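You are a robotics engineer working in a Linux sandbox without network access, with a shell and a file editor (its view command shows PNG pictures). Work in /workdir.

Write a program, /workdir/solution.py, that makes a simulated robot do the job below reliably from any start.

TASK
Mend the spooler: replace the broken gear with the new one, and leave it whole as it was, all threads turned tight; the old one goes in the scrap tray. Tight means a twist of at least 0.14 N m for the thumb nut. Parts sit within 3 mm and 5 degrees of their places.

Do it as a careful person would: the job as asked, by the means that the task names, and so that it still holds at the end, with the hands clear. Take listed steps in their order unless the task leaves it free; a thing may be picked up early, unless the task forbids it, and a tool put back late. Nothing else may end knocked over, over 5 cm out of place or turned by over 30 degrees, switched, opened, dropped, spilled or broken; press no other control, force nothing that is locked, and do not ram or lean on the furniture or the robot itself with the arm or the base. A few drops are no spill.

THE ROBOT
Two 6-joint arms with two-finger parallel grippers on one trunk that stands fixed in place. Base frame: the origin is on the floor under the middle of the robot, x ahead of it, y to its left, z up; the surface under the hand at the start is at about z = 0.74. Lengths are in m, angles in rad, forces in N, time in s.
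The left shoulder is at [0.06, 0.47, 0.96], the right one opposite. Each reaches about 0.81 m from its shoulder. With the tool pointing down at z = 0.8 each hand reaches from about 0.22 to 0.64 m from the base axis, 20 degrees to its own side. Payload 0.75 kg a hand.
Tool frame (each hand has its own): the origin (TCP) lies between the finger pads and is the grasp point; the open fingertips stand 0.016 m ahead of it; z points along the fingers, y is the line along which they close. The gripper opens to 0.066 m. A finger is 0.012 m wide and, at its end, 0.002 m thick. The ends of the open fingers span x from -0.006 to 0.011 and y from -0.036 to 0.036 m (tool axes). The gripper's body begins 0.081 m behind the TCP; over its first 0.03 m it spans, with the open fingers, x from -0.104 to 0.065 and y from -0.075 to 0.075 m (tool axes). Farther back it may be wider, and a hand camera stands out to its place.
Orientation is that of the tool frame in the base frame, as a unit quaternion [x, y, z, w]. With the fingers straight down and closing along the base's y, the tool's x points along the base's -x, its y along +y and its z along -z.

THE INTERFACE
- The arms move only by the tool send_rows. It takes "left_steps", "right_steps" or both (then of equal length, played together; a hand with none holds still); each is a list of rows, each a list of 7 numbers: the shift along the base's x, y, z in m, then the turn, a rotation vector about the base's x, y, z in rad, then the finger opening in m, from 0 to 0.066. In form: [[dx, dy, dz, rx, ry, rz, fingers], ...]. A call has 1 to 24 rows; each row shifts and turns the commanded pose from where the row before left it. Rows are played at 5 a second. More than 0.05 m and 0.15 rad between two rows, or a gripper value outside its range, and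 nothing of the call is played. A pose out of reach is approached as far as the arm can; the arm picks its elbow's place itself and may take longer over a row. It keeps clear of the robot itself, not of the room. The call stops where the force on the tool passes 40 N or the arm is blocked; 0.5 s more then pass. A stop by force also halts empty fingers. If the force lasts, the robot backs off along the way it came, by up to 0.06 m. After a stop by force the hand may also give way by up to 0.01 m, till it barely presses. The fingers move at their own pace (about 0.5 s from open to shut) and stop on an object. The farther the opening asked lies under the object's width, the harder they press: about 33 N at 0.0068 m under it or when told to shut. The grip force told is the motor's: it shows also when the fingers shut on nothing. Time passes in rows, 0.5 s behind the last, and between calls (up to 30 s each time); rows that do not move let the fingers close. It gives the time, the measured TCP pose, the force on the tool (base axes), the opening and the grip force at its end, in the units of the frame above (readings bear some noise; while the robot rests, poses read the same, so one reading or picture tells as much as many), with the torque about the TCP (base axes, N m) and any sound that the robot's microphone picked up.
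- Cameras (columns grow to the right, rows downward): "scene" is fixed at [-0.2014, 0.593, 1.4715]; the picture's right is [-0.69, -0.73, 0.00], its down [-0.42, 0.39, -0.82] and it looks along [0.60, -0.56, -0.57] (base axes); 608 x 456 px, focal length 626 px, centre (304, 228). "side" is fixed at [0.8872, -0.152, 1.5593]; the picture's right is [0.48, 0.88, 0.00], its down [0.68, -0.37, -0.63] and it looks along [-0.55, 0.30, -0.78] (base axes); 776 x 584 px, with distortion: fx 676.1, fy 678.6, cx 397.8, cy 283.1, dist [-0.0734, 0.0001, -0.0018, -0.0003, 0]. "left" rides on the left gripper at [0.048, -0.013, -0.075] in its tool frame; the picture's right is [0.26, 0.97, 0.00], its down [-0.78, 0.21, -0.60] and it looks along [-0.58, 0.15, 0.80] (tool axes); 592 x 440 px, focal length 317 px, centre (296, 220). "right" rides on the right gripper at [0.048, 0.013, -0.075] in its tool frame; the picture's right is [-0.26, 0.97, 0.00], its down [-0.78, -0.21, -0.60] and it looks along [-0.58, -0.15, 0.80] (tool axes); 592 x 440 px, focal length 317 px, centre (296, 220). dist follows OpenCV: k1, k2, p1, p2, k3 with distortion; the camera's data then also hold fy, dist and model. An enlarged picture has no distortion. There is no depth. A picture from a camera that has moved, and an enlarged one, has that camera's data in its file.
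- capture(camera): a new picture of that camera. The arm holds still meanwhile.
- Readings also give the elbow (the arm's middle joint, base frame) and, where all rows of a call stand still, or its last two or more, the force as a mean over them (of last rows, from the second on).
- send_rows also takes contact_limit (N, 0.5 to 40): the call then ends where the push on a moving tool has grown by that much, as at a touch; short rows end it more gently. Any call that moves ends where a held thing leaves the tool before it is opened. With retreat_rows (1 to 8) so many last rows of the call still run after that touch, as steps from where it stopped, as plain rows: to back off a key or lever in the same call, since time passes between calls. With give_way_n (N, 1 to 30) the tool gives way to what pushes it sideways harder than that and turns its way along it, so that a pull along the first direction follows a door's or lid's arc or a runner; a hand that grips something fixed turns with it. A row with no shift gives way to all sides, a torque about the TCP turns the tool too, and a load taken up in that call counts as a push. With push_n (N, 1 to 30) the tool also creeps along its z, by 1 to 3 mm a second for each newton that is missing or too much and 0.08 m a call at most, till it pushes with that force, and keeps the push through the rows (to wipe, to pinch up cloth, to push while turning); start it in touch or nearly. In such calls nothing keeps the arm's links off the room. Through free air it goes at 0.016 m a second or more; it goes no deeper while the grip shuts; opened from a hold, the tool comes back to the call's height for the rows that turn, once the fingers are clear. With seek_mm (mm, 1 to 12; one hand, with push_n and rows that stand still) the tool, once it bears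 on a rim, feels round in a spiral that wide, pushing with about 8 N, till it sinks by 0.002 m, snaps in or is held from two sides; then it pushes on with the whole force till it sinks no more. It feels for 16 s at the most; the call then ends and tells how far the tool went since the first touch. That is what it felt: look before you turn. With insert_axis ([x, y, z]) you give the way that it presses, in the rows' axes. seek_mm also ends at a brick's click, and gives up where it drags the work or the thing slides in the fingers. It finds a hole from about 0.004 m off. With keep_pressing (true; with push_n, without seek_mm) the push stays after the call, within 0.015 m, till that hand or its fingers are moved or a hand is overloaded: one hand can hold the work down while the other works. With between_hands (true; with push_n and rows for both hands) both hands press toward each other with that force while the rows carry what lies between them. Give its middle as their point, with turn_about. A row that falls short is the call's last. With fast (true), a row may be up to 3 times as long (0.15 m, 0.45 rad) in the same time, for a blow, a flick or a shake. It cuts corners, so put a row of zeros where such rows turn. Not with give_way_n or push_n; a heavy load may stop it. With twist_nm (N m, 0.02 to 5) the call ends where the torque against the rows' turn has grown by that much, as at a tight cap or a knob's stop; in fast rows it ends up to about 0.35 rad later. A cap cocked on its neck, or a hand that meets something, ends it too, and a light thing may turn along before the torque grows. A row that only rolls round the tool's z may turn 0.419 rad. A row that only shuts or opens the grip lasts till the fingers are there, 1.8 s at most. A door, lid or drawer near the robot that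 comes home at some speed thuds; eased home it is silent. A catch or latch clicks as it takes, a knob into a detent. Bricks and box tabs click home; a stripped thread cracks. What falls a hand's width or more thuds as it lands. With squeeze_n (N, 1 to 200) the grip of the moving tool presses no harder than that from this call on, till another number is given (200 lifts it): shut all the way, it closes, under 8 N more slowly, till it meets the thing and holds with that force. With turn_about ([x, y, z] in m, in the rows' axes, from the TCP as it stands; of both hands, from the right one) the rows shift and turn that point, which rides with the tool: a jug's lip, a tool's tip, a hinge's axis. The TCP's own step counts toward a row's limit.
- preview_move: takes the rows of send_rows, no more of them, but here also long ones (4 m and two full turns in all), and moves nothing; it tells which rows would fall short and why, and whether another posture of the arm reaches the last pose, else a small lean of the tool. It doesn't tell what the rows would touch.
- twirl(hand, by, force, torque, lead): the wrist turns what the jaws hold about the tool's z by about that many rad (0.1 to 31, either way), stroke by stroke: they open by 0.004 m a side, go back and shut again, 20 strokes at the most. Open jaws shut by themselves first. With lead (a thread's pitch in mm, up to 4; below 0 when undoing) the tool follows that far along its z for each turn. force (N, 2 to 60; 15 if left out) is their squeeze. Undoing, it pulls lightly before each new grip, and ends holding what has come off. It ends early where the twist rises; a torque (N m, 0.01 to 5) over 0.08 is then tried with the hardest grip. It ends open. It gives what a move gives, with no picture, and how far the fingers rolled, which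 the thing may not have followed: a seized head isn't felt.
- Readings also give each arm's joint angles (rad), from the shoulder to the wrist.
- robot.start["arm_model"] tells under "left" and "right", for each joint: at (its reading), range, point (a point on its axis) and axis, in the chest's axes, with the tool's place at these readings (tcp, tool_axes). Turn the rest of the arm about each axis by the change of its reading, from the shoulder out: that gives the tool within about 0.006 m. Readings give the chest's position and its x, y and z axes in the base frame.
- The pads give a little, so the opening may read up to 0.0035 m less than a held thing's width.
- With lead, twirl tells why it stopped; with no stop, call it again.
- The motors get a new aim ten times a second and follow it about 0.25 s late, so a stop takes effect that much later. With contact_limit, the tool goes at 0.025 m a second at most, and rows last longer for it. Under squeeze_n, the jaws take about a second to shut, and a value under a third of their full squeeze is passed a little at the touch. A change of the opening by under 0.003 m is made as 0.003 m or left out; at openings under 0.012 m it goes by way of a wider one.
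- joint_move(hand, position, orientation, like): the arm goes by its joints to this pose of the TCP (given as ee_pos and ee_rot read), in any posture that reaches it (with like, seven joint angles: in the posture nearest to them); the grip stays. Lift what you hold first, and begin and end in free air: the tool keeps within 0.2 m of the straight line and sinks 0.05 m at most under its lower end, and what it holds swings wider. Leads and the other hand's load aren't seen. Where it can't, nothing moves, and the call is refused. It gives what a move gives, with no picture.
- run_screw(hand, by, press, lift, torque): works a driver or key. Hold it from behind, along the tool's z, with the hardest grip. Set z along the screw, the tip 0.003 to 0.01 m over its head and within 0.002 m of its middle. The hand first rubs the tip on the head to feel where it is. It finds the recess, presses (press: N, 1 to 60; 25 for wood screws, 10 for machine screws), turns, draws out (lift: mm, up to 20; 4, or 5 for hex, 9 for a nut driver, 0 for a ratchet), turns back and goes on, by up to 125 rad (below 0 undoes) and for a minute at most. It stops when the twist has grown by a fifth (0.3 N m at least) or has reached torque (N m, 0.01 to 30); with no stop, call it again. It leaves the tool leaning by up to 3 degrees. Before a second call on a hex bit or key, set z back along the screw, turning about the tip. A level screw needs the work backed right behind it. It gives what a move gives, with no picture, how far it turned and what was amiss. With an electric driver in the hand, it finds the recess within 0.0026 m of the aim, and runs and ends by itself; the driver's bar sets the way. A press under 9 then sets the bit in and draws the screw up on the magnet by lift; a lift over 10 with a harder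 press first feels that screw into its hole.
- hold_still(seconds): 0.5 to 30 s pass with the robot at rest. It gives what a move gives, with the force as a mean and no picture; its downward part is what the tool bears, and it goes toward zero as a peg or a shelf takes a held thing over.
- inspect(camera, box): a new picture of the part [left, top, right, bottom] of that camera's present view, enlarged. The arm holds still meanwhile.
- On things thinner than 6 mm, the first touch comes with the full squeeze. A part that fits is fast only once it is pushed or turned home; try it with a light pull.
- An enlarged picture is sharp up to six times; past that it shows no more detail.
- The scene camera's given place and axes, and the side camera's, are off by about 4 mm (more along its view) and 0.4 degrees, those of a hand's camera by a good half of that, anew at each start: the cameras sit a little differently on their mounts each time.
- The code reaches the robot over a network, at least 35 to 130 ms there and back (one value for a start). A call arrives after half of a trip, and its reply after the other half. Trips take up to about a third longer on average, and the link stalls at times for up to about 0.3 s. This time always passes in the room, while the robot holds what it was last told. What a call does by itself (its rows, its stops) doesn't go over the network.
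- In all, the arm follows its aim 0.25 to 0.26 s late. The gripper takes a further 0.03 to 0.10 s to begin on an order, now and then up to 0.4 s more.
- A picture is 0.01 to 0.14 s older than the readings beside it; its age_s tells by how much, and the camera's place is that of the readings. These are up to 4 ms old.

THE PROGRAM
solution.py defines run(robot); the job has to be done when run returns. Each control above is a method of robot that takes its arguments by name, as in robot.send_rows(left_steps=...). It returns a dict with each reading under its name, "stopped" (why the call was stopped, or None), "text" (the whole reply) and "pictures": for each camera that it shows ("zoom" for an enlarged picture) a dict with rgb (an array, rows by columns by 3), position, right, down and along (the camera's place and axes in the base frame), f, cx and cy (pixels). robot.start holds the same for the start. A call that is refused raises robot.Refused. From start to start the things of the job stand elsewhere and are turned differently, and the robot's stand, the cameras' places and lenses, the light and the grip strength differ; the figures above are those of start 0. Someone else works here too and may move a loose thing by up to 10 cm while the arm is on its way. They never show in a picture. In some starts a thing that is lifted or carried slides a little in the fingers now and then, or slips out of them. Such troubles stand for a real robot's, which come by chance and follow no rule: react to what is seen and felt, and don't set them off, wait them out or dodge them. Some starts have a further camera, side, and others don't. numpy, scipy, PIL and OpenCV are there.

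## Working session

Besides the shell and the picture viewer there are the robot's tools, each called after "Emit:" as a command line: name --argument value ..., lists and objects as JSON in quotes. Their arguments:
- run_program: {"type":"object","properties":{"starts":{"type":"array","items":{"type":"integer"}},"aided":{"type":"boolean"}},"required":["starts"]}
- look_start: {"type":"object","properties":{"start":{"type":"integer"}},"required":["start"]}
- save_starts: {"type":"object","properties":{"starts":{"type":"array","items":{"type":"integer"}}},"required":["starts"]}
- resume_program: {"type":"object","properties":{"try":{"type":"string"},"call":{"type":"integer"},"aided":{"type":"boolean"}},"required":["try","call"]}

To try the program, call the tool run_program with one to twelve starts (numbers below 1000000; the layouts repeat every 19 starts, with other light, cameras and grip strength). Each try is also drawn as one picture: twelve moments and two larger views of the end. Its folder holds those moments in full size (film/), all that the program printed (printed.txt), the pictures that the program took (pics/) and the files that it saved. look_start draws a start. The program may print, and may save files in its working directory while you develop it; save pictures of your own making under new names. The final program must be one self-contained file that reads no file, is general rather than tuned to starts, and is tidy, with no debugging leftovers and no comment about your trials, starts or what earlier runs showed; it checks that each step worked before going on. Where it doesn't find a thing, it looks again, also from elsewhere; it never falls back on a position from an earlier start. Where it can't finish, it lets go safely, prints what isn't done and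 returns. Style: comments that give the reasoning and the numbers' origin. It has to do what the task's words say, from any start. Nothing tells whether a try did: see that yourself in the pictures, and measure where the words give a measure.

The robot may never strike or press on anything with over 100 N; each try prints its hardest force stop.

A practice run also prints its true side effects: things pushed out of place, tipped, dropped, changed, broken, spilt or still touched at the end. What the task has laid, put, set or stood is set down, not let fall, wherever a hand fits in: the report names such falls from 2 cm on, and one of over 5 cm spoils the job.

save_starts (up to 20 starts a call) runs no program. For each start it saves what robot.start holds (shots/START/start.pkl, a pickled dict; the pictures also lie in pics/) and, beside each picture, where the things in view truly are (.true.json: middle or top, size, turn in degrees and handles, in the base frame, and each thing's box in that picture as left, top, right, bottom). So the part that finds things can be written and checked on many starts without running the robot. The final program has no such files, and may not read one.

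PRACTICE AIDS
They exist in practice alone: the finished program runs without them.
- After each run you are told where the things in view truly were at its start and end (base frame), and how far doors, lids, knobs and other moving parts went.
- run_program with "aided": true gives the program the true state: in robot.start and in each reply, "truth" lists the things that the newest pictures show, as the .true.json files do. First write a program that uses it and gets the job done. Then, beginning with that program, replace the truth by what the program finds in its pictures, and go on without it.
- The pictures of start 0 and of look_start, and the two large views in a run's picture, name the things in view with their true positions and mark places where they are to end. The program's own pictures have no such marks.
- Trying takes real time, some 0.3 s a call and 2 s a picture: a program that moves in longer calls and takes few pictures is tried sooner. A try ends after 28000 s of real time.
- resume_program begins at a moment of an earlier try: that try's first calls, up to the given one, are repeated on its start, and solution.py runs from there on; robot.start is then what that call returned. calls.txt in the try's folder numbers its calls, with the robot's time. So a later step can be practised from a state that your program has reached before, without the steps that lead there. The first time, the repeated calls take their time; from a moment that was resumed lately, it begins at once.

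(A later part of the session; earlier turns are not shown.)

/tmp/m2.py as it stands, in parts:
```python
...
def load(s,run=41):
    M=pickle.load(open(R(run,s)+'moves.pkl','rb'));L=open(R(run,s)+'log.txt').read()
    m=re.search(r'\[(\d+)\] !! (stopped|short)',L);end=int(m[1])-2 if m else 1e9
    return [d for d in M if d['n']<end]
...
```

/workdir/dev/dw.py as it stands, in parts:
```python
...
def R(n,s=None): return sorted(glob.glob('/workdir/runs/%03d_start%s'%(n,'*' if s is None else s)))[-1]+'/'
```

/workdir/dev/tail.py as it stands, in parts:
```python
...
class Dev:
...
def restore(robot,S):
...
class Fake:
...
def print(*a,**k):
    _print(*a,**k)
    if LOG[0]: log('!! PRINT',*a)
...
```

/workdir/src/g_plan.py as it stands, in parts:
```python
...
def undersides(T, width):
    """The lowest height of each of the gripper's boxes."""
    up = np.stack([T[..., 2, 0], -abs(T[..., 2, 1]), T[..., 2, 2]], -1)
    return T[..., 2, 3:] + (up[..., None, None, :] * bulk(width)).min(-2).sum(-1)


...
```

```bash
cd /workdir && cat src/d_parts.py && cat dev/tail.py && cat dev/mk.sh && cat dev/dw.py
```

```text
# ---------------------------------------------------------------- the spooler and the other things
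# All sizes are in mm and were measured in close pictures. The bench frame has its origin on the
# table under the nut, z up and y toward the crank. A part's origin is the middle of its bore,
# in its underside.

CRANK_Y, SPINDLE_Y, PIN_YS = 58.0, -38.0, (-68.0, 104.0)
PITCH = 2 * np.pi / 22    # from tooth to tooth of the gear that is changed


def lettering():
    """The bold strokes of "HAND SPOOLER" on the plate: sharp edges that show in most views."""
    top, foot, arc = 3.2, -3.2, np.linspace(-90, 90, 7) * DEG

    def bowl(y, x0, x1, width):
        r = (x1 - x0) / 2
        return [(x0, y), *np.c_[x0 + r + r * np.sin(arc), y - width + 0.9 * r * (1 - np.cos(arc))], (x1, y)]

    lines = [[(foot, y), (top, y)] for y in (2.65, -1.4, -10.45, -14.7, -17.1, -32.2, -52.6, -58.25, -64.3)]
    lines += [[(x, y), (x, y - 4.3)] for x, y in ((0.15, 2.8), (-2.7, -52.5), (-2.7, -58.3), (0, -58.2), (2.7, -58.3))]
    lines += [[(foot, -3.35), (top, -5.6)], [(foot, -8.3), (top, -6.1)], [(2.9, -10.9), (-2.9, -14.3)],
              [(-0.4, -66.6), (foot, -68.6)],
              bowl(-17.1, -2.7, 2.7, 4.45), bowl(-32.2, -0.5, 2.7, 3.95), bowl(-64.3, -0.3, 2.7, 4.2)]
    lines += [ring(2.7, 0, y, np.linspace(0, 2 * np.pi, 17))[:, :2] for y in (-40.65, -47.7)]
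    return joined([stroke(np.add(line, (-38.1, 0.9)), 14.1, 1.2) for line in lines])


def plate():
    """What is screwed to the table: the plate, its tabs, the end posts, the washer and the axle."""
    meshes = [block(47.65, -87.75, 119.4, 0, 13.15, "teal", 13.6), lettering(),
              block(12, -110, -87.75, 0, 4.7, "teal"), block(12, 119.4, 142, 0, 4.7, "teal"),
              lathe([(9, 14), (9, 15.4), (0, 15.4)], "brass"),
              lathe([(5, 15.4), (5, 29), (3.8, 30.2), (3, 30.2), (3, 43.45), (1.65, 44.8), (0, 44.8)], "steel")]
    for y in PIN_YS:
        meshes += [lathe([(6, 14), (6, 29.5), (0, 29.5)], "teal", y),
                   lathe([(3, 29.5), (3, 37.8), (2, 38.8), (0, 38.8)], "steel", y)]
    return joined(meshes)


def wheel(teeth, hub):
    """The crank's or the spindle's gear with its shaft."""
    rim = teeth - 5.65
    return (gear(teeth, [(0, 0)], [(rim, 12), (rim, 10.5), (0, 10.5)], "cream")
            + lathe([(hub, 10.5), (hub, 20.5), (hub - 1.5, 22), (6, 22), (6, 33), (5, 34), (0, 34)], "cream"))


def idler(paint, tip=2.05):
    face = [(16.35, 0), (16.35, 1.5), (9.2, 1.5), (9.2, 0), (5.3, 0)]
    return gear(22, face[::-1], [(r, 12 - z) for r, z in face] + [(5.3, 0)], paint, tip)


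def cover():
    """A clear strip, built of five fields with a hole in each."""
    holes = [(PIN_YS[0], 3.4), (SPINDLE_Y, 8.4), (0, 3.4), (CRANK_Y, 10.4), (PIN_YS[1], 3.4)]
    cuts, fields = [-78, -55, -17, 29, 85, 114], []
    angles = (np.arange(24) * 15 - 45) * DEG
    for (y, r), a, b in zip(holes, cuts, cuts[1:]):
        corners = [(17, a, 0), (17, b, 0), (-17, b, 0), (-17, a, 0), (17, a, 0)]
        rim = np.concatenate([np.linspace(p, q, 6, endpoint=False) for p, q in zip(corners, corners[1:])])
        bore = ring(r, 0, y, angles)
        fields.append(loft([bore + 6 * UP, bore, rim, rim + 6 * UP, bore + 6 * UP, bore], "glass"))
    return joined(fields)


def nut():
    return lathe([(3.25, 0), (7, 0), (7, 3.7), (10.85, 3.7), (10.85, 12.55), (10.35, 13.05),
                  (3.25, 13.05), (3.25, 0)], "brass")


def crank():
    return joined([lathe([(0, 0), (10.8, 0), (10.8, 21.6), (0, 21.6)], "red"),
                   block(6.6, 0, 48, 16, 21.58, "red"),
                   lathe([(0, 16), (9, 16), (9, 21.6), (0, 21.6)], "red", 48),
                   lathe([(0, 25), (9, 25), (9, 51), (6, 54), (0, 54)], "wood", 48)])


def cone():
    return lathe([(0, 0), (11, 0), (11, 13.8), (29.3, 13.8), (29.3, 15.7), (18.9, 15.7), (12.15, 95.6),
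                  (0, 95.6)], "white")


def tray():
    """Its long side lies along y."""
    walls = [(50, 0), (50, 30), (46, 30), (46, 4)]
    return capped([rounded(x, -x - 10, x + 10, x - 40, z) for x, z in walls], "red")


def leaflet(length=297):
    """An A3 board that leans back, toward x, from its foot along y."""
    top = length * np.array([np.sin(27 * DEG), 0, np.cos(27 * DEG)])
    return capped([rounded(1.5, -210, 210, 0, 0) + offset for offset in (0, top)], "paper")


def fingers(width):
    """The two fingers in the tool frame, as the hand's camera sees them."""
    tip = [(-1.9, 0, 16.3), (8, 0, 16.6), (8, 1.73, 16.6), (-1.9, 1.73, 16.3)]
    root = [(-19.9, 5, -34), (20.4, 5, -34), (18.1, 24.2, -34), (-19.9, 24.2, -34)]
    return paired([root, tip], width)


def knuckles(width):
    """A rough hull of what lies behind the fingers; it only marks what cannot be seen."""
    levels = ((-22, 21, 7, -60), (-20, 27, 6.5, -50), (-18, 26, 6, -43), (-16, 20, 5, -33))
    return paired([[(a, y, z), (b, y, z), (b, y + 22, z), (a, y + 22, z)] for a, b, y, z in levels], width)


def paired(rings, width):
    rings = np.array(rings, float) + (0, width / 2 / MM, 0)
    return capped(list(rings), "black") + capped(list(rings[:, ::-1] * (1, -1, 1)), "black")


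# ======================= development wrapper =======================
import pickle,time,traceback,os,re
np.set_printoptions(precision=1,suppress=True,linewidth=250)
U=np.array([1e3,1e3,1e3,57.3,57.3,57.3])
LOG=[None,None]
def log(*a):
    t='[%d] '%(LOG[1].n if LOG[1] else 0)+' '.join(str(x) for x in a)
    if LOG[0]: LOG[0].write(t+'\n');LOG[0].flush()
    else: print(t)
class Dev:
    def __init__(s,robot): s.r=robot;s.b=s.carried=None;s.n=0;s.pics=[];s.start=robot.start;s.Refused=robot.Refused;s.time=0;s.truth={t['name']:t for t in robot.start.get('truth',[])}
    def __getattr__(s,k):
        f=getattr(s.r,k)
        def g(**kw):
            s.n+=1;r=f(**kw);s.last=r;s.time=r.get('time_s',s.time)
            if k in('capture','inspect'): s.pics.append(r['pictures'])
            for t in r.get('truth',[]):
                o=s.truth.get(t['name']);b=s.b;held=[TRUE.get(h.held.name,h.held.name) for h in b.hands if h.held] if b else []
                if held and t['name'] in held: s.carried=t['name']
                elif o and 'centre' in t and 'centre' in o and norm(np.subtract(o['centre'],t['centre']))>0.008 and (t['name']!=s.carried or t['tilt']>25): log('!! TRUTH moved',t['name'],o['centre'],'->',t['centre'],'yaw',t['yaw'],'tilt',t['tilt'])
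                if not held and t['name']==s.carried: s.carried=None
            s.truth.update({t['name']:t for t in r.get('truth',[]) if 'centre' in t})
            if "out of reach" in r.get("text",""): log("!! short:",re.search("out of reach.*",r["text"])[0][:200])
            if r.get('stopped'): log('!! stopped:',r['stopped'][:200])
            if r.get('heard'): log('!! heard:',r['heard'])
            return r
        return g
def drawfit(view,guesses,gamma=0.8,text=''):
    im=np.ascontiguousarray(np.uint8(255*(view.rgb[...,::-1]/255.)**gamma))
    for g in guesses:
        for o in g.outlines:
            if o.view is not view: continue
            _,px,_=o.placed(g.T)
            w=o.misses(g.T,1.5*view.blur)[1] if hasattr(o,'found') else np.ones(len(px))
            for p,v in list(zip(px,w))[::2]:
                cv2.circle(im,tuple(np.int32(p*16)),12,(0,255,0) if v>0.4 else (255,0,255),-1,cv2.LINE_AA,4)
    cv2.putText(im,text,(5,im.shape[0]-8),0,.55,(0,255,255),2)
    return im
def allthings(b): return [b.plate,b.leaflet,b.tray,b.new,b.old,b.cover,b.nut,b.crank,b.cone,*b.wheels]
def state(b):
    H=[{a:(v.__dict__ if a=='chain' else v.name if a=='held' and v else v) for a,v in h.__dict__.items() if a!='robot'} for h in b.hands]
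    return dict(n=b.robot.n,B=b.B,P=b.P,H=H,bare=b.bare,active=b.active and b.active.side,names=[t.name for t in b.things],step=getattr(b,'step',-1),
                T=[{k:v for k,v in t.__dict__.items() if k in('T','grip','slack','last','hold')} for t in allthings(b)])
def restore(robot,S):
    st=pickle.load(open('/workdir/shots/8/start.pkl','rb'));robot.start,keep=st,robot.start;b=Mechanic(robot);robot.start=keep
    robot.n,b.B,b.P,b.bare,b.step=S['n'],S['B'],S['P'],S['bare'],S['step'];b.located=True
    by={t.name:t for t in allthings(b)};b.things=[by[n] for n in S['names']]
    for t,v in zip(allthings(b),S['T']): t.__dict__.update(v)
    for h,d in zip(b.hands,S['H']):
        if h.side==S['active']: b.active=h
        for a,v in d.items():
            if a=='chain': h.chain.__dict__.update(v)
            elif a=='held' and v: h.held=by[v]
            else: setattr(h,a,v)
    return b
TRUE={'cone':'winding cone','crank':'spooler crank','cover':'gear cover'}
def tru(b,t):
    x=b.robot.truth.get(TRUE.get(t.name,t.name));return x and '%s y%s t%s'%(x['centre'],x['yaw'],x['tilt'])
def wrapm(cls,name):
    def deco(f):
        old=getattr(cls,name);setattr(cls,name,lambda s,*a,**k:f(old,s,*a,**k))
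    return deco
def short(t): return {'spooler':'plate','crank gear':'W1','spindle gear':'W2','broken gear':'old','new gear':'new','thumb nut':'nut','scrap tray':'tray'}.get(t.name,t.name)
@wrapm(Bench,'look')
def _(old,b,h,focus=None,reach=0):
    S=pickle.dumps(state(b));b.robot.pics=[];t0=time.process_time();seen=old(b,h,focus,reach);n=b.robot.n;G=b.guesses;p=G[b.plate];f=focus or b.plate
    if LOG[0]: pickle.dump((S,b.robot.pics,h.side,focus and focus.name,reach),open('look%04d.pkl'%n,'wb'))
    g=G[f];R=np.kron(np.eye(2),(h.mount if h.held is f else inv(p.T))[:3,:3])
    log('look',h.side[0],short(f),'OK' if seen else 'NOT SEEN','%.1fs'%(time.process_time()-t0),'dP',gap(p.T,p.prior)*U,' '.join('%s %.2f/%d'%(short(t),x.support,x.count) for t,x in G.items() if x.shown>30),
        *(['| d',R@gap(g.T,g.prior if h.held is f else p.T@inv(p.prior)@g.prior)*U] if focus else []),*(['inhand',apply(f.grip,f.hold)*1e3] if h.held is f else []))
    if LOG[0]:
        for k,v in enumerate(b.views): cv2.imwrite('f%04d_%d.jpg'%(n,k),drawfit(v,G.values(),text=f'{n} {h.side} {short(f)}'))
    return seen
@wrapm(Hand,'advance')
def _(old,h,goal,point=(0,0,0),**k):
    tr=[(h.miss(goal,point),h.force)];of=h.follow
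    def fo(*a,**kk): of(*a,**kk);tr.append((h.miss(goal,point),h.force))
    h.follow=fo
    try: left=old(h,goal,point,**k)
    finally: del h.follow
    log('advance left %.1f'%(left*1e3),'xy',tr[-1][0][:2]*1e3,'z/F',' '.join('%.1f/%.0f'%(-m[2]*1e3,f[2]) for m,f in tr));return left
MOVES=[]
@wrapm(Hand,'follow')
def _(old,h,path,rest=0,pressing=False,**k):
    d=dict(n=h.robot.n,side=h.side,held=h.held and h.held.name,q0=h.q,a0=h.aimed(),bias=h.bias,path=np.array(path[-3:]),rows=len(path),rest=rest,pressing=pressing,F0=h.force)
    old(h,path,rest,pressing,**k);d.update(q1=h.q,a1=h.aimed(),F1=h.force,J=h.chain.forward(h.q)[1]);MOVES.append(d)
@wrapm(Hand,'settle')
def _(old,h,goal,point=(0,0,0),*a,**k):
    n=h.robot.n;old(h,goal,point,*a,**k);log('  settle',h.robot.n-n,h.miss(goal,point)*U)
@wrapm(Hand,'press')
def _(old,h,force,point):
    n=h.robot.n;f=h.force[2];z=h.tool[2,3];os_=h.send;tr=[];T0=h.tool
    def se(*a,**k):
        os_(*a,**k);tr.append('%.1f/%.0f'%((h.tool[2,3]-z)*1e3,h.force[2]))
        if 0: log('    ',h.force,(h.aimed()-h.q)*1e3,gap(h.tool,T0)*U,'tau',h.chain.forward(h.q)[1].T@np.r_[h.force,h.robot.last[h.side+'_wrist_torque']],'w %.1f'%(h.width*1e3))
    h.send=se
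    try: r=old(h,force,point)
    finally: del h.send
    log('press F %.1f ->'%f,*tr,'snapped',h.snapped);return r
@wrapm(Hand,'roll')
def _(old,h,a,**k):
    T=h.tool;old(h,a,**k);log('  roll %.2f twist %.2f lag %.3f w %.1f'%(a,h.twist,h.winding(h.aimed())-h.winding(h.q),h.width*1e3),'drift',gap(h.tool,T)[:3]*1e3,'F',h.force)
@wrapm(Hand,'grip')
def _(old,h,w,**k):
    old(h,w,**k)
    if w==0: log('grip w %.1f'%(h.width*1e3),'force',h.robot.last.get(h.side+'_grasp_force'),k)
def descr(T):
    return '%s hd %.0f lean %.0f'%(np.round(T[:3,3]*1e3).astype(int),yaw_of(T@DOWN)/DEG,lean_of(T@DOWN)/DEG)
@wrapm(Planner,'plan')
def _(old,b,part,*a):
    t0=time.process_time();c=old(b,part,*a)
    if c:
        h,g,T=c;d=b.obstacles(part);ends=([b.place(part)@g] if part.T is not None else [])+[b.B@T@g]
        log('plan',short(part),h.side,' -> '.join('%s s%.3f c%.0f'%(descr(e),h.stretch(e),1e3*clearance(e,part.opening,d[d[:,2]>apply(e,[.003,0,.0165])[2]-.0005])) for e in ends),'%.1fs'%(time.process_time()-t0))
    else: log('plan',short(part),'NONE %.1fs'%(time.process_time()-t0))
    return c
@wrapm(Planner,'travel')
def _(old,b,h,goal,width=None):
    n=b.robot.n;old(b,h,goal,width);log('travel',h.side[0],descr(goal),'calls',b.robot.n-n,'miss',gap(h.within_reach(goal),h.tool)*U)
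def pd(b,t,T): return '%s tilt %.0f'%(np.round(apply(b.B@T,t.middle)*1e3).astype(int),lean_of(T)/DEG)
JUDGED=[]
def flush(b,t):
    if JUDGED: log('judged',short(t),len(JUDGED),' | '.join('%.0f %.2f %s %s'%(j[0],j[1],pd(b,t,j[2]),'L' if j[3]==LYING else 'F') for j in sorted(JUDGED,key=lambda j:-j[0])[:3]),'TRUE',tru(b,t))
    JUDGED.clear()
@wrapm(Scout,'judge')
def _(old,b,*a):
    r=old(b,*a);JUDGED.append(r);return r
@wrapm(Scout,'proposals')
def _(old,b,t,shots):
    flush(b,t)
    if LOG[0]: pickle.dump((state(b),t.name,[(dict(rgb=v.rgb,f=v.f,cx=v.centre[0]+.5,cy=v.centre[1]+.5,position=v.camera[:3,3],right=v.camera[:3,0],down=v.camera[:3,1],along=v.camera[:3,2]),c,[m.__dict__ for m in h]) for v,c,h in shots],b.robot.truth.get(TRUE.get(t.name,t.name))),open('seek%04d_%s.pkl'%(b.robot.n,short(t)),'wb'))
    return old(b,t,shots)
@wrapm(Scout,'pick_out')
def _(old,b,t,shots):
    t0=time.process_time();old(b,t,shots);flush(b,t);log('!! found' if t.last is not None and b.step>0 else 'found',short(t),t.T is not None and (pd(b,t,t.T),t.slack==LYING),tru(b,t),'%.0fs'%(time.process_time()-t0))
def seek(path):
    S,name,sh,truth=pickle.load(open(path,'rb'));b=restore(Dev(Fake([])),S);shots=[]
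    for v,c,h in sh:
        ms=[Mesh.__new__(Mesh) for m in h]
        for m,d in zip(ms,h): m.__dict__.update(d)
        shots.append((View(v),c,ms))
    return b,[t for t in allthings(b) if t.name==name][0],shots,truth
@wrapm(Scout,'find_leaflet')
def _(old,b,shots):
    old(b,shots);log('leaflet',b.leaflet.T is not None and (apply(b.place(b.leaflet),[.0965,0,0])*1e3,yaw_of(b.place(b.leaflet))/DEG-90),tru(b,b.leaflet))
    if LOG[0]: cv2.imwrite('bare.png',np.uint8(np.clip(Chart(b.masked(shots),b.B[2,3]).likeness(Chart.TABLE,0,.2)*170+85,0,255))[::-1,::-1])
@wrapm(Mechanic,'sits')
def _(old,b,h,part,target):
    r=old(b,h,part,target);g=b.guesses[part];log('sits',short(part),r,gap(inv(b.guesses[b.plate].T)@g.T,target)*U,tru(b,part));return r
@wrapm(Mechanic,'recover')
def _(old,b):
    log('!! RECOVER');old(b)
class Fake:
    Refused=Exception
    def __init__(s,pics): s.p=list(pics);s.start={}
    def capture(s,**k): return dict(pictures=s.p.pop(0))
    inspect=capture
def replay(path):
    S,pics,side,focus,reach=pickle.load(open(path,'rb'));b=restore(Dev(Fake(pics)),pickle.loads(S));h=b.hands[side=='right']
    return b,h,focus and [t for t in allthings(b) if t.name==focus][0],reach
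_print=print
def print(*a,**k):
    _print(*a,**k)
    if LOG[0]: log('!! PRINT',*a)
def run(robot):
    robot=Dev(robot);LOG[:]=open('log.txt','w'),robot;t0=time.time();c0=time.process_time()
    try:
        if RESUME: b=restore(robot,pickle.load(open(RESUME,'rb')))
        else: b=Mechanic(robot);b.step=0;b.persist(b.begin);log('B',b.B[:3,3]*1e3,yaw_of(b.B)/DEG,tru(b,b.nut),'zero',[h.zero/DEG for h in b.hands])
        steps=b.steps()[1:];robot.b=b
        for k in range(b.step,STOP):
            b.step=k;pickle.dump(state(b),open('mark%d.pkl'%k,'wb'));log('=== STEP',k,steps[k][0],'t',robot.time)
            b.persist(steps[k][1])
        b.withdraw(b.active);print('DONE')
    except Exception as e:
        log(traceback.format_exc());print('FAILED',repr(e))
    pickle.dump(MOVES,open('moves.pkl','wb'))
    print('calls',robot.n,'sim %.0f real %.0f cpu %.0f'%(robot.time,time.time()-t0,time.process_time()-c0))
#!/bin/bash
# usage: mk.sh [STOP] [RESUME]
cd /workdir; (cat src/*.py dev/tail.py; echo "STOP=${1:-10}"; if [ -n "$2" ]; then echo "RESUME='/workdir/runs/$2'"; else echo "RESUME=None"; fi) > solution.py; python3 -c "import ast;ast.parse(open('solution.py').read())"; python3 -m pyflakes solution.py 2>/dev/null | grep -v "unused\|redefin" | head
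import glob,os
os.chdir('/tmp')
for f in sorted(glob.glob('/workdir/src/*.py'))+['/workdir/dev/tail.py']:
    exec(compile(open(f).read(),f,'exec'))
from plot import panel,grid
def R(n,s=None): return sorted(glob.glob('/workdir/runs/%03d_start%s'%(n,'*' if s is None else s)))[-1]+'/'
```

```bash
cd /workdir && cat src/a_geom.py && sed -n 230,382p src/c_vision.py
```

```text
import copy
from functools import partial

import cv2
import numpy as np
from scipy.spatial.transform import Rotation

MM = 0.001
DEG = np.pi / 180
UP = np.array([0.0, 0.0, 1.0])


# ---------------------------------------------------------------- poses (4 x 4 matrices)

def rot(vector):
    return cv2.Rodrigues(np.array(vector, float))[0]


def rotvec(matrix):
    return cv2.Rodrigues(np.array(matrix, float))[0].ravel()


def pose(R=np.eye(3), p=(0, 0, 0)):
    T = np.eye(4)
    T[:3, :3], T[:3, 3] = R, p
    return T


def shift(x=0.0, y=0.0, z=0.0):
    return pose(p=(x, y, z))


def spin(x=0.0, y=0.0, z=0.0):
    return pose(rot([x, y, z]))


def raised(T, height):
    return shift(z=height) @ T


def inv(T):
    return pose(T[:3, :3].T, -T[:3, :3].T @ T[:3, 3])


def apply(T, points):
    points = np.asarray(points, float)
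    return (points.reshape(-1, 3) @ T[:3, :3].T + T[:3, 3]).reshape(points.shape)


def nudged(T, step):
    """T shifted by step[:3] and turned about its own origin by step[3:], in the outer axes."""
    return pose(rot(step[3:]) @ T[:3, :3], T[:3, 3] + step[:3])


def gap(A, B):
    """The step that nudges B to A."""
    return np.r_[A[:3, 3] - B[:3, 3], rotvec(A[:3, :3] @ B[:3, :3].T)]


def norm(v):
    return np.linalg.norm(v, axis=-1)


def unit(v):
    return v / np.maximum(norm(v), 1e-12)[..., None]


def wrap(angle, period=2 * np.pi):
    return (angle + period / 2) % period - period / 2


def yaw_of(T):
    return np.arctan2(T[1, 0] - T[0, 1], T[0, 0] + T[1, 1])


def lean_of(T):
    return np.arccos(np.clip(T[2, 2], -1, 1))


def swing(a, b):
    """The shortest rotation from direction a to direction b."""
    axis = np.cross(a, b)
    return rot(unit(axis) * np.arctan2(norm(axis), a @ b))


        hits = np.concatenate([[0]] + [o.misses(guess.T, 1.5 * o.view.blur)[1] for o in guess.outlines])
        guess.support, guess.count, guess.shown = hits.mean(), hits.sum(), len(hits) - 1
        guess.seen = guess.support > 0.3 and guess.count > 25
        guess.covariance = covariance[6 * k:6 * k + 6, 6 * k:6 * k + 6]


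def doubt_of(metres, radians, axes=np.eye(3)):
    """An information matrix from standard deviations along and about the given axes."""
    both = np.kron(np.eye(2), axes)
    spread = np.r_[np.broadcast_to(metres, 3), np.broadcast_to(radians, 3)]
    return both @ np.diag(spread ** -2.0) @ both.T


def search(view, mesh, T, reach, around, up, rolls=(0,), blur=2.0):
    """T turned about the camera so that the outline lies on edges, within reach pixels."""
    outline = Outline(view, mesh, T, around, up)
    if len(outline.points) < 20:
        return T
    middle = unit(apply(T, outline.points).mean(0))
    found = []
    for roll in rolls:
        rolled = pose(rot(middle * roll)) @ T
        offset, score = outline.best_shift(rolled, int(reach), blur)
        aim = unit(view.rays(view.project(middle) + offset))
        found.append((pose(swing(middle, aim)) @ rolled, score))
    return max(found, key=lambda f: f[1])[0]


# ---------------------------------------------------------------- finding a thing by its colours

def chroma(rgb):
    """Hue and saturation as a vector, shortened for vivid colours, and a little of the brightness."""
    rgb = np.asarray(rgb, np.float32) + 4
    total = rgb.sum(-1)
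    r, g, b = np.moveaxis(rgb, -1, 0) / total
    hue = np.stack([0.866 * (r - b), g - (r + b) / 2], -1)
    return np.concatenate([hue / np.sqrt(norm(hue) + 0.03)[..., None], 0.1 * np.log(total)[..., None]], -1)


def silhouette(view, meshes, margin):
    mask = np.zeros(view.rgb.shape[:2], np.uint8)
    for mesh in meshes:
        for corners in view.project(mesh.quads[mesh.fronts & (mesh.quads[..., 2].min(1) > 2 * MM)]):
            cv2.fillConvexPoly(mask, np.int32(np.clip(corners, -1e4, 1e4)), 1)
    return cv2.dilate(mask, np.ones((2 * margin + 1,) * 2)) > 0


def top_view(mesh):
    """Sample points of what shows from above, and of the table round it, with their colours."""
    lens = View({"rgb": np.zeros((1, 1, 3)), "f": 2000, "cx": 0.5, "cy": 0.5, "position": 2 * UP,
                 "right": (1, 0, 0), "down": (0, -1, 0), "along": -UP})    # a pixel is 1 mm
    mesh = mesh.moved(inv(lens.camera))
    corners = lens.project(mesh.quads.reshape(-1, 3))
    pixels = np.stack(np.meshgrid(*map(np.arange, corners.min(0) - 15, corners.max(0) + 15, (3, 3))), -1)
    depth, colour, _ = cast(lens, [mesh], pixels.reshape(-1, 2), -UP)
    points = np.c_[pixels.reshape(-1, 2) * (MM, -MM), np.maximum(2 - depth, 0)]
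    bare = (colour == PAINT_RGB[PAINT_INDEX["table"]]).all(1)
    away = 3 * cv2.distanceTransform(np.uint8(bare).reshape(pixels.shape[:2]), cv2.DIST_L2, 3).ravel()
    pick = np.random.default_rng(0).permutation
    on, off = pick(np.flatnonzero(~bare))[:160], pick(np.flatnonzero((away > 5) & (away < 14)))[:80]
    return points[on], colour[on], points[off]


class Chart:
    """Several pictures of the table, laid on a grid over it. Each shot is a view, the camera's
    pose and the meshes, in the camera's axes, that hide something in it."""

    CELL = 4 * MM
    GRID = np.stack(np.meshgrid(np.arange(0.1, 0.8, CELL), np.arange(-0.56, 0.56, CELL), indexing="ij"), -1)
    TABLE = chroma(PAINT_RGB[PAINT_INDEX["table"]])

    def __init__(self, shots, level):
        self.level, self.shots, self.layers = level, [], {}
        for view, camera, hiding in shots:
            rgb = cv2.GaussianBlur(view.rgb, (3, 3), 0).astype(np.float32)
            shown = ~silhouette(view, hiding, 4)
            # White balance: most of what is bluish right before the robot is the table.
            near = (self.GRID[..., 0] < 0.6) & (abs(self.GRID[..., 1]) < 0.4)
            seen = sample(np.dstack([rgb, shown]), self.pixels(view, camera, 0))[near]
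            inside = view.holds(self.pixels(view, camera, 0))[near]
            table = seen[inside & (seen[:, 3] > 0.9) & (seen[:, 2] > np.maximum(1.04 * seen[:, 0], 45)), :3]
            if len(table) > 100:
                rgb *= PAINT_RGB[PAINT_INDEX["table"]] / np.median(table, 0)
                shown &= rgb.max(2) > 35    # the robot is black
                self.shots.append((view, camera, hiding, np.dstack([chroma(rgb), shown]).astype(np.float32)))

    def pixels(self, view, camera, height):
        points = np.dstack([self.GRID, np.full(self.GRID.shape[:2], self.level + height)])
        return view.project(apply(inv(camera), points))

    def likeness(self, colour, height, spread):
        """For each cell: 1 where it has this chroma, 0 where it is spread off or does not show."""
        if height not in self.layers:
            self.layers[height] = []
            for view, camera, _, image in self.shots:
                pixels = self.pixels(view, camera, height)
                layer = sample(image, pixels)
                # Steep views count most: less is hidden in them, and they are sharper.
                steep = (1 + (norm(self.GRID - camera[:2, 3]) / (camera[2, 3] - self.level)) ** 2) ** -2
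                self.layers[height].append((layer[..., :3], (layer[..., 3] > 0.9) * view.holds(pixels) * steep))
        total, weight = np.zeros((2, *self.GRID.shape[:2]), np.float32)
        for layer, shown in self.layers[height]:
            total += shown * np.maximum(1 - norm(layer - colour) / spread, -0.5)
            weight += shown
        return total / np.maximum(weight, 0.02)

    def bare(self):
        return self.likeness(self.TABLE, 0, 0.2) > 0.3

    def scan(self, pattern, turns, allowed=True):
        """For each turn of a top view: its score and pose at the likeliest allowed place, the best
        first. The points round it should be bare table or, if it is raised, at least unlike it."""
        points, colours, around = pattern
        maps, terms, edge = {}, [], int(norm(around).max() / self.CELL) + 2
        for point, colour in zip(points, colours):
            key = (*np.rint(colour / 12), round(point[2] / 0.006) * 0.006)
            if key not in maps:
                spread = max(norm(chroma(colour) - self.TABLE), 0.08)
                maps[key] = np.pad(self.likeness(chroma(colour), key[3], spread), edge) / len(points)
            terms.append(key)
        if around[0, 2] > 0:
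            misfit = np.maximum(maps[max(terms, key=terms.count)] * len(points), 0)
        else:
            misfit = np.maximum(0.6 - np.pad(self.likeness(self.TABLE, 0, 0.2), edge), 0)
        maps["around"] = -0.5 * misfit / len(around)
        terms += ["around"] * len(around)
        found, (rows, columns) = [], self.GRID.shape[:2]
        for turn in turns:
            score = np.full((rows, columns), np.where(allowed, 0, -9), np.float32)
            steps = np.rint(apply(spin(z=turn), np.r_[points, around])[:, :2] / self.CELL).astype(int) + edge
            for key, (i, j) in zip(terms, steps):
                score += maps[key][i:i + rows, j:j + columns]
            found.append((score.max(), shift(*self.GRID.reshape(-1, 2)[score.argmax()], self.level) @ spin(z=turn)))
        return sorted(found, key=lambda f: -f[0])

    def sharpness(self, mesh, T, reach):
        """How well the mesh's outline at about this pose lies on edges: 0 by chance, 0.3 if it is there."""
        scores, weights = [0], [10]
        for view, camera, hiding, _ in self.shots:
            S = inv(camera) @ T
            if view.holds(view.project(apply(S, (mesh.low + mesh.high) / 2))):
                outline = Outline(view, mesh, S, hiding, camera[2, :3])
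                scores.append(outline.best_shift(S, reach, 1.5)[1] - 0.2)
                weights.append(len(outline.points))
        return np.average(scores, weights=weights)

    def find(self, mesh, turns, reach, height=0.0, allowed=True):
        """Colours propose poses at this height, and edges choose among the best of them.
        Gives a score and the pose."""
        pattern = top_view(mesh)
        pattern = pattern[0] + height * UP, pattern[1], pattern[2] + height * UP
        proposals = [(score, raised(T, height)) for score, T in self.scan(pattern, turns, allowed)[:12]]
        return max(((score + self.sharpness(mesh, T, reach), T) for score, T in proposals), key=lambda f: f[0])
```

```bash
cd /workdir && cat > /tmp/t2.py <<'E'
from dw import *
S=pickle.load(open(R(50,36)+'mark8.pkl','rb'))
b=restore(Dev(Fake([])),S)
for p in (b.crank,b.nut,b.cone):
  print(p.name)
  for k,g in enumerate(p.grips):
    row=[]
    for r in p.rests:
        T=r@g;u=undersides(T,p.opening)*1e3
        lean=np.degrees(np.arccos(-T[2,2]))
        row.append('%4.0f f%5.1f b%5.0f %s'%(lean,u[:4].min(),u[4:].min(),'OK' if lean<52 and u[:4].min()>-2 and u[4:].min()>5 else '  '))
    if k>=len(p.grips)-18 or (p is b.crank and k%11==5): print(k,' | '.join(row))
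E
dev/py /tmp/t2.py
```

```text
crank
5   18 f  5.0 b   67 OK |   90 f-47.2 b  -72    |   90 f-46.1 b  -70    |  148 f-72.0 b -216   
16   18 f  6.4 b   70 OK |   90 f-44.1 b  -68    |   90 f-44.1 b  -68    |  148 f-67.2 b -212   
27   18 f  5.0 b   67 OK |   90 f-46.1 b  -70    |   90 f-47.2 b  -72    |  148 f-72.0 b -216   
38   19 f  5.0 b   65 OK |   90 f-47.2 b  -71    |   90 f-46.1 b  -71    |  148 f-72.0 b -219   
49   18 f  6.4 b   66 OK |   90 f-44.1 b  -67    |   90 f-44.1 b  -67    |  148 f-67.2 b -215   
60   18 f  5.0 b   65 OK |   90 f-46.1 b  -71    |   90 f-47.2 b  -71    |  148 f-72.0 b -219   
66   45 f 10.5 b   33 OK |   48 f -0.9 b   -9    |  132 f-65.8 b -185    |  129 f-79.1 b -188   
67   51 f 10.4 b   23 OK |   42 f -0.8 b    6 OK |  138 f-69.9 b -200    |  125 f-75.6 b -176   
68   45 f 10.5 b   17 OK |  132 f-65.8 b -190    |   48 f -0.9 b   12 OK |  129 f-79.1 b -185   
69   51 f  9.4 b    2    |  138 f-69.9 b -204    |   42 f -0.8 b   22 OK |  125 f-75.6 b -172   
70   56 f  7.5 b  -12    |  144 f-73.2 b -216    |   36 f -0.6 b   32 OK |  120 f-71.4 b -158   
71  129 f-59.1 b -170    |   42 f -0.8 b   22 OK |  138 f-69.9 b -204    |   55 f-12.1 b  -14   
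72  135 f-63.0 b -184    |   48 f -0.9 b   12 OK |  132 f-65.8 b -190    |   51 f -9.2 b   -2   
73  129 f-59.1 b -174    |  138 f-69.9 b -200    |   42 f -0.8 b    6 OK |   55 f-12.1 b   -5   
74  135 f-63.0 b -188    |  132 f-65.8 b -185    |   48 f -0.9 b   -9    |   51 f -8.6 b    2   
75   45 f 10.5 b   33 OK |  132 f-65.8 b -185    |   48 f -0.9 b   -9    |  129 f-79.1 b -188   
76   51 f 10.4 b   23 OK |  138 f-69.9 b -200    |   42 f -0.8 b    6 OK |  125 f-75.6 b -176   
77   45 f 10.5 b   17 OK |   48 f -0.9 b   12 OK |  132 f-65.8 b -190    |  129 f-79.1 b -185   
78   51 f  9.4 b    2    |   42 f -0.8 b   22 OK |  138 f-69.9 b -204    |  125 f-75.6 b -172   
79   56 f  7.5 b  -12    |   36 f -0.6 b   32 OK |  144 f-73.2 b -216    |  120 f-71.4 b -158   
80  129 f-59.1 b -170    |  138 f-69.9 b -204    |   42 f -0.8 b   22 OK |   55 f-12.1 b  -14   
81  135 f-63.0 b -184    |  132 f-65.8 b -190    |   48 f -0.9 b   12 OK |   51 f -9.2 b   -2   
82  129 f-59.1 b -174    |   42 f -0.8 b    6 OK |  138 f-69.9 b -200    |   55 f-12.1 b   -5   
83  135 f-63.0 b -188    |   48 f -0.9 b   -9    |  132 f-65.8 b -185    |   51 f -8.6 b    2   
thumb nut
14    0 f  2.5 b   81 OK |   90 f-43.5 b  -73    |  180 f-76.0 b -236    |   44 f -8.0 b    5   
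15    0 f  2.5 b   81 OK |   90 f-40.1 b  -84    |  180 f-76.0 b -236    |   44 f -6.1 b    8   
16    0 f  2.5 b   81 OK |   90 f-33.2 b  -95    |  180 f-76.0 b -236    |   44 f -3.4 b    6   
17    0 f  2.5 b   81 OK |   90 f-23.3 b  -99    |  180 f-76.0 b -236    |   44 f  0.0 b    4   
18    0 f  2.5 b   81 OK |   90 f-11.2 b  -95    |  180 f-76.0 b -236    |   44 f  3.9 b    6 OK
19    0 f  2.5 b   81 OK |   90 f-23.3 b  -99    |  180 f-76.0 b -236    |   44 f  0.0 b    4   
20    0 f  2.5 b   81 OK |   90 f-33.2 b  -95    |  180 f-76.0 b -236    |   44 f -3.4 b    6   
21    0 f  2.5 b   81 OK |   90 f-40.1 b  -84    |  180 f-76.0 b -236    |   44 f -6.1 b    8   
22    0 f  2.5 b   81 OK |   90 f-43.5 b  -73    |  180 f-76.0 b -236    |   44 f -8.0 b    5   
23    0 f  2.5 b   81 OK |   90 f-43.1 b  -73    |  180 f-76.0 b -236    |   44 f -8.8 b    5   
24   47 f  0.0 b   15 OK |  137 f-67.3 b -196    |  133 f-69.4 b -195    |   91 f-16.4 b  -55   
25   39 f  0.5 b   15 OK |   51 f  3.5 b   11 OK |  141 f-74.8 b -210    |    5 f  6.5 b   82 OK
26  141 f-73.4 b -208    |  129 f-61.1 b -180    |   39 f -0.9 b   14 OK |  175 f-75.3 b -237   
27  133 f-68.0 b -194    |   43 f  3.9 b    9 OK |   47 f -1.3 b   13 OK |   89 f-14.4 b  -97   
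28   47 f  0.0 b   15 OK |   43 f  3.9 b    9 OK |  133 f-69.4 b -195    |    3 f  6.7 b   84 OK
29   39 f  0.5 b   15 OK |  129 f-61.1 b -180    |  141 f-74.8 b -210    |   83 f-10.7 b  -86   
30  141 f-73.4 b -208    |   51 f  3.5 b   11 OK |   39 f -0.9 b   14 OK |   97 f-24.9 b  -66   
31  133 f-68.0 b -194    |  137 f-67.3 b -196    |   47 f -1.3 b   13 OK |  177 f-74.6 b -236   
cone
258    0 f 71.5 b  150 OK |   37 f 45.8 b   76 OK |  102 f-61.1 b  -90   
259    6 f 71.3 b  147 OK |   36 f 46.7 b   80 OK |  100 f-59.6 b  -87   
260   12 f 71.3 b  139 OK |   36 f 47.5 b   83 OK |   99 f-57.8 b  -85   
261   18 f 71.3 b  132 OK |   36 f 47.3 b   80 OK |   97 f-55.8 b  -82   
262   24 f 71.4 b  123 OK |   38 f 47.3 b   77 OK |   95 f-53.7 b  -79   
263   30 f 71.6 b  114 OK |   40 f 47.3 b   73 OK |   93 f-51.3 b  -76   
264   62 f 66.3 b   55    |   99 f 30.3 b  -12    |  164 f-66.7 b -225   
265   70 f 62.4 b   42    |  107 f 20.3 b  -43    |  172 f-65.6 b -226   
266   78 f 57.6 b   30    |  115 f 11.3 b  -72    |  180 f-62.9 b -223   
267   62 f 65.2 b   24    |   25 f 57.6 b  106 OK |   40 f  5.9 b   32 OK
268   70 f 62.4 b    6    |   33 f 57.2 b   87 OK |   32 f  6.1 b   45 OK
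269   78 f 57.6 b  -11    |   41 f 57.1 b   67 OK |   24 f  6.4 b   58 OK
270   62 f 66.3 b   55    |   25 f 57.6 b  108 OK |   40 f  5.9 b   18 OK
271   70 f 62.4 b   42    |   33 f 57.2 b   95 OK |   32 f  6.1 b   38 OK
272   78 f 57.6 b   30    |   41 f 57.1 b   82 OK |   24 f  6.4 b   58 OK
273   62 f 65.2 b   24    |   99 f 30.3 b  -65    |  164 f-66.7 b -227   
274   70 f 62.4 b    6    |  107 f 20.3 b  -83    |  172 f-65.6 b -227   
275   78 f 57.6 b  -11    |  115 f 11.3 b  -99    |  180 f-62.9 b -223   
```

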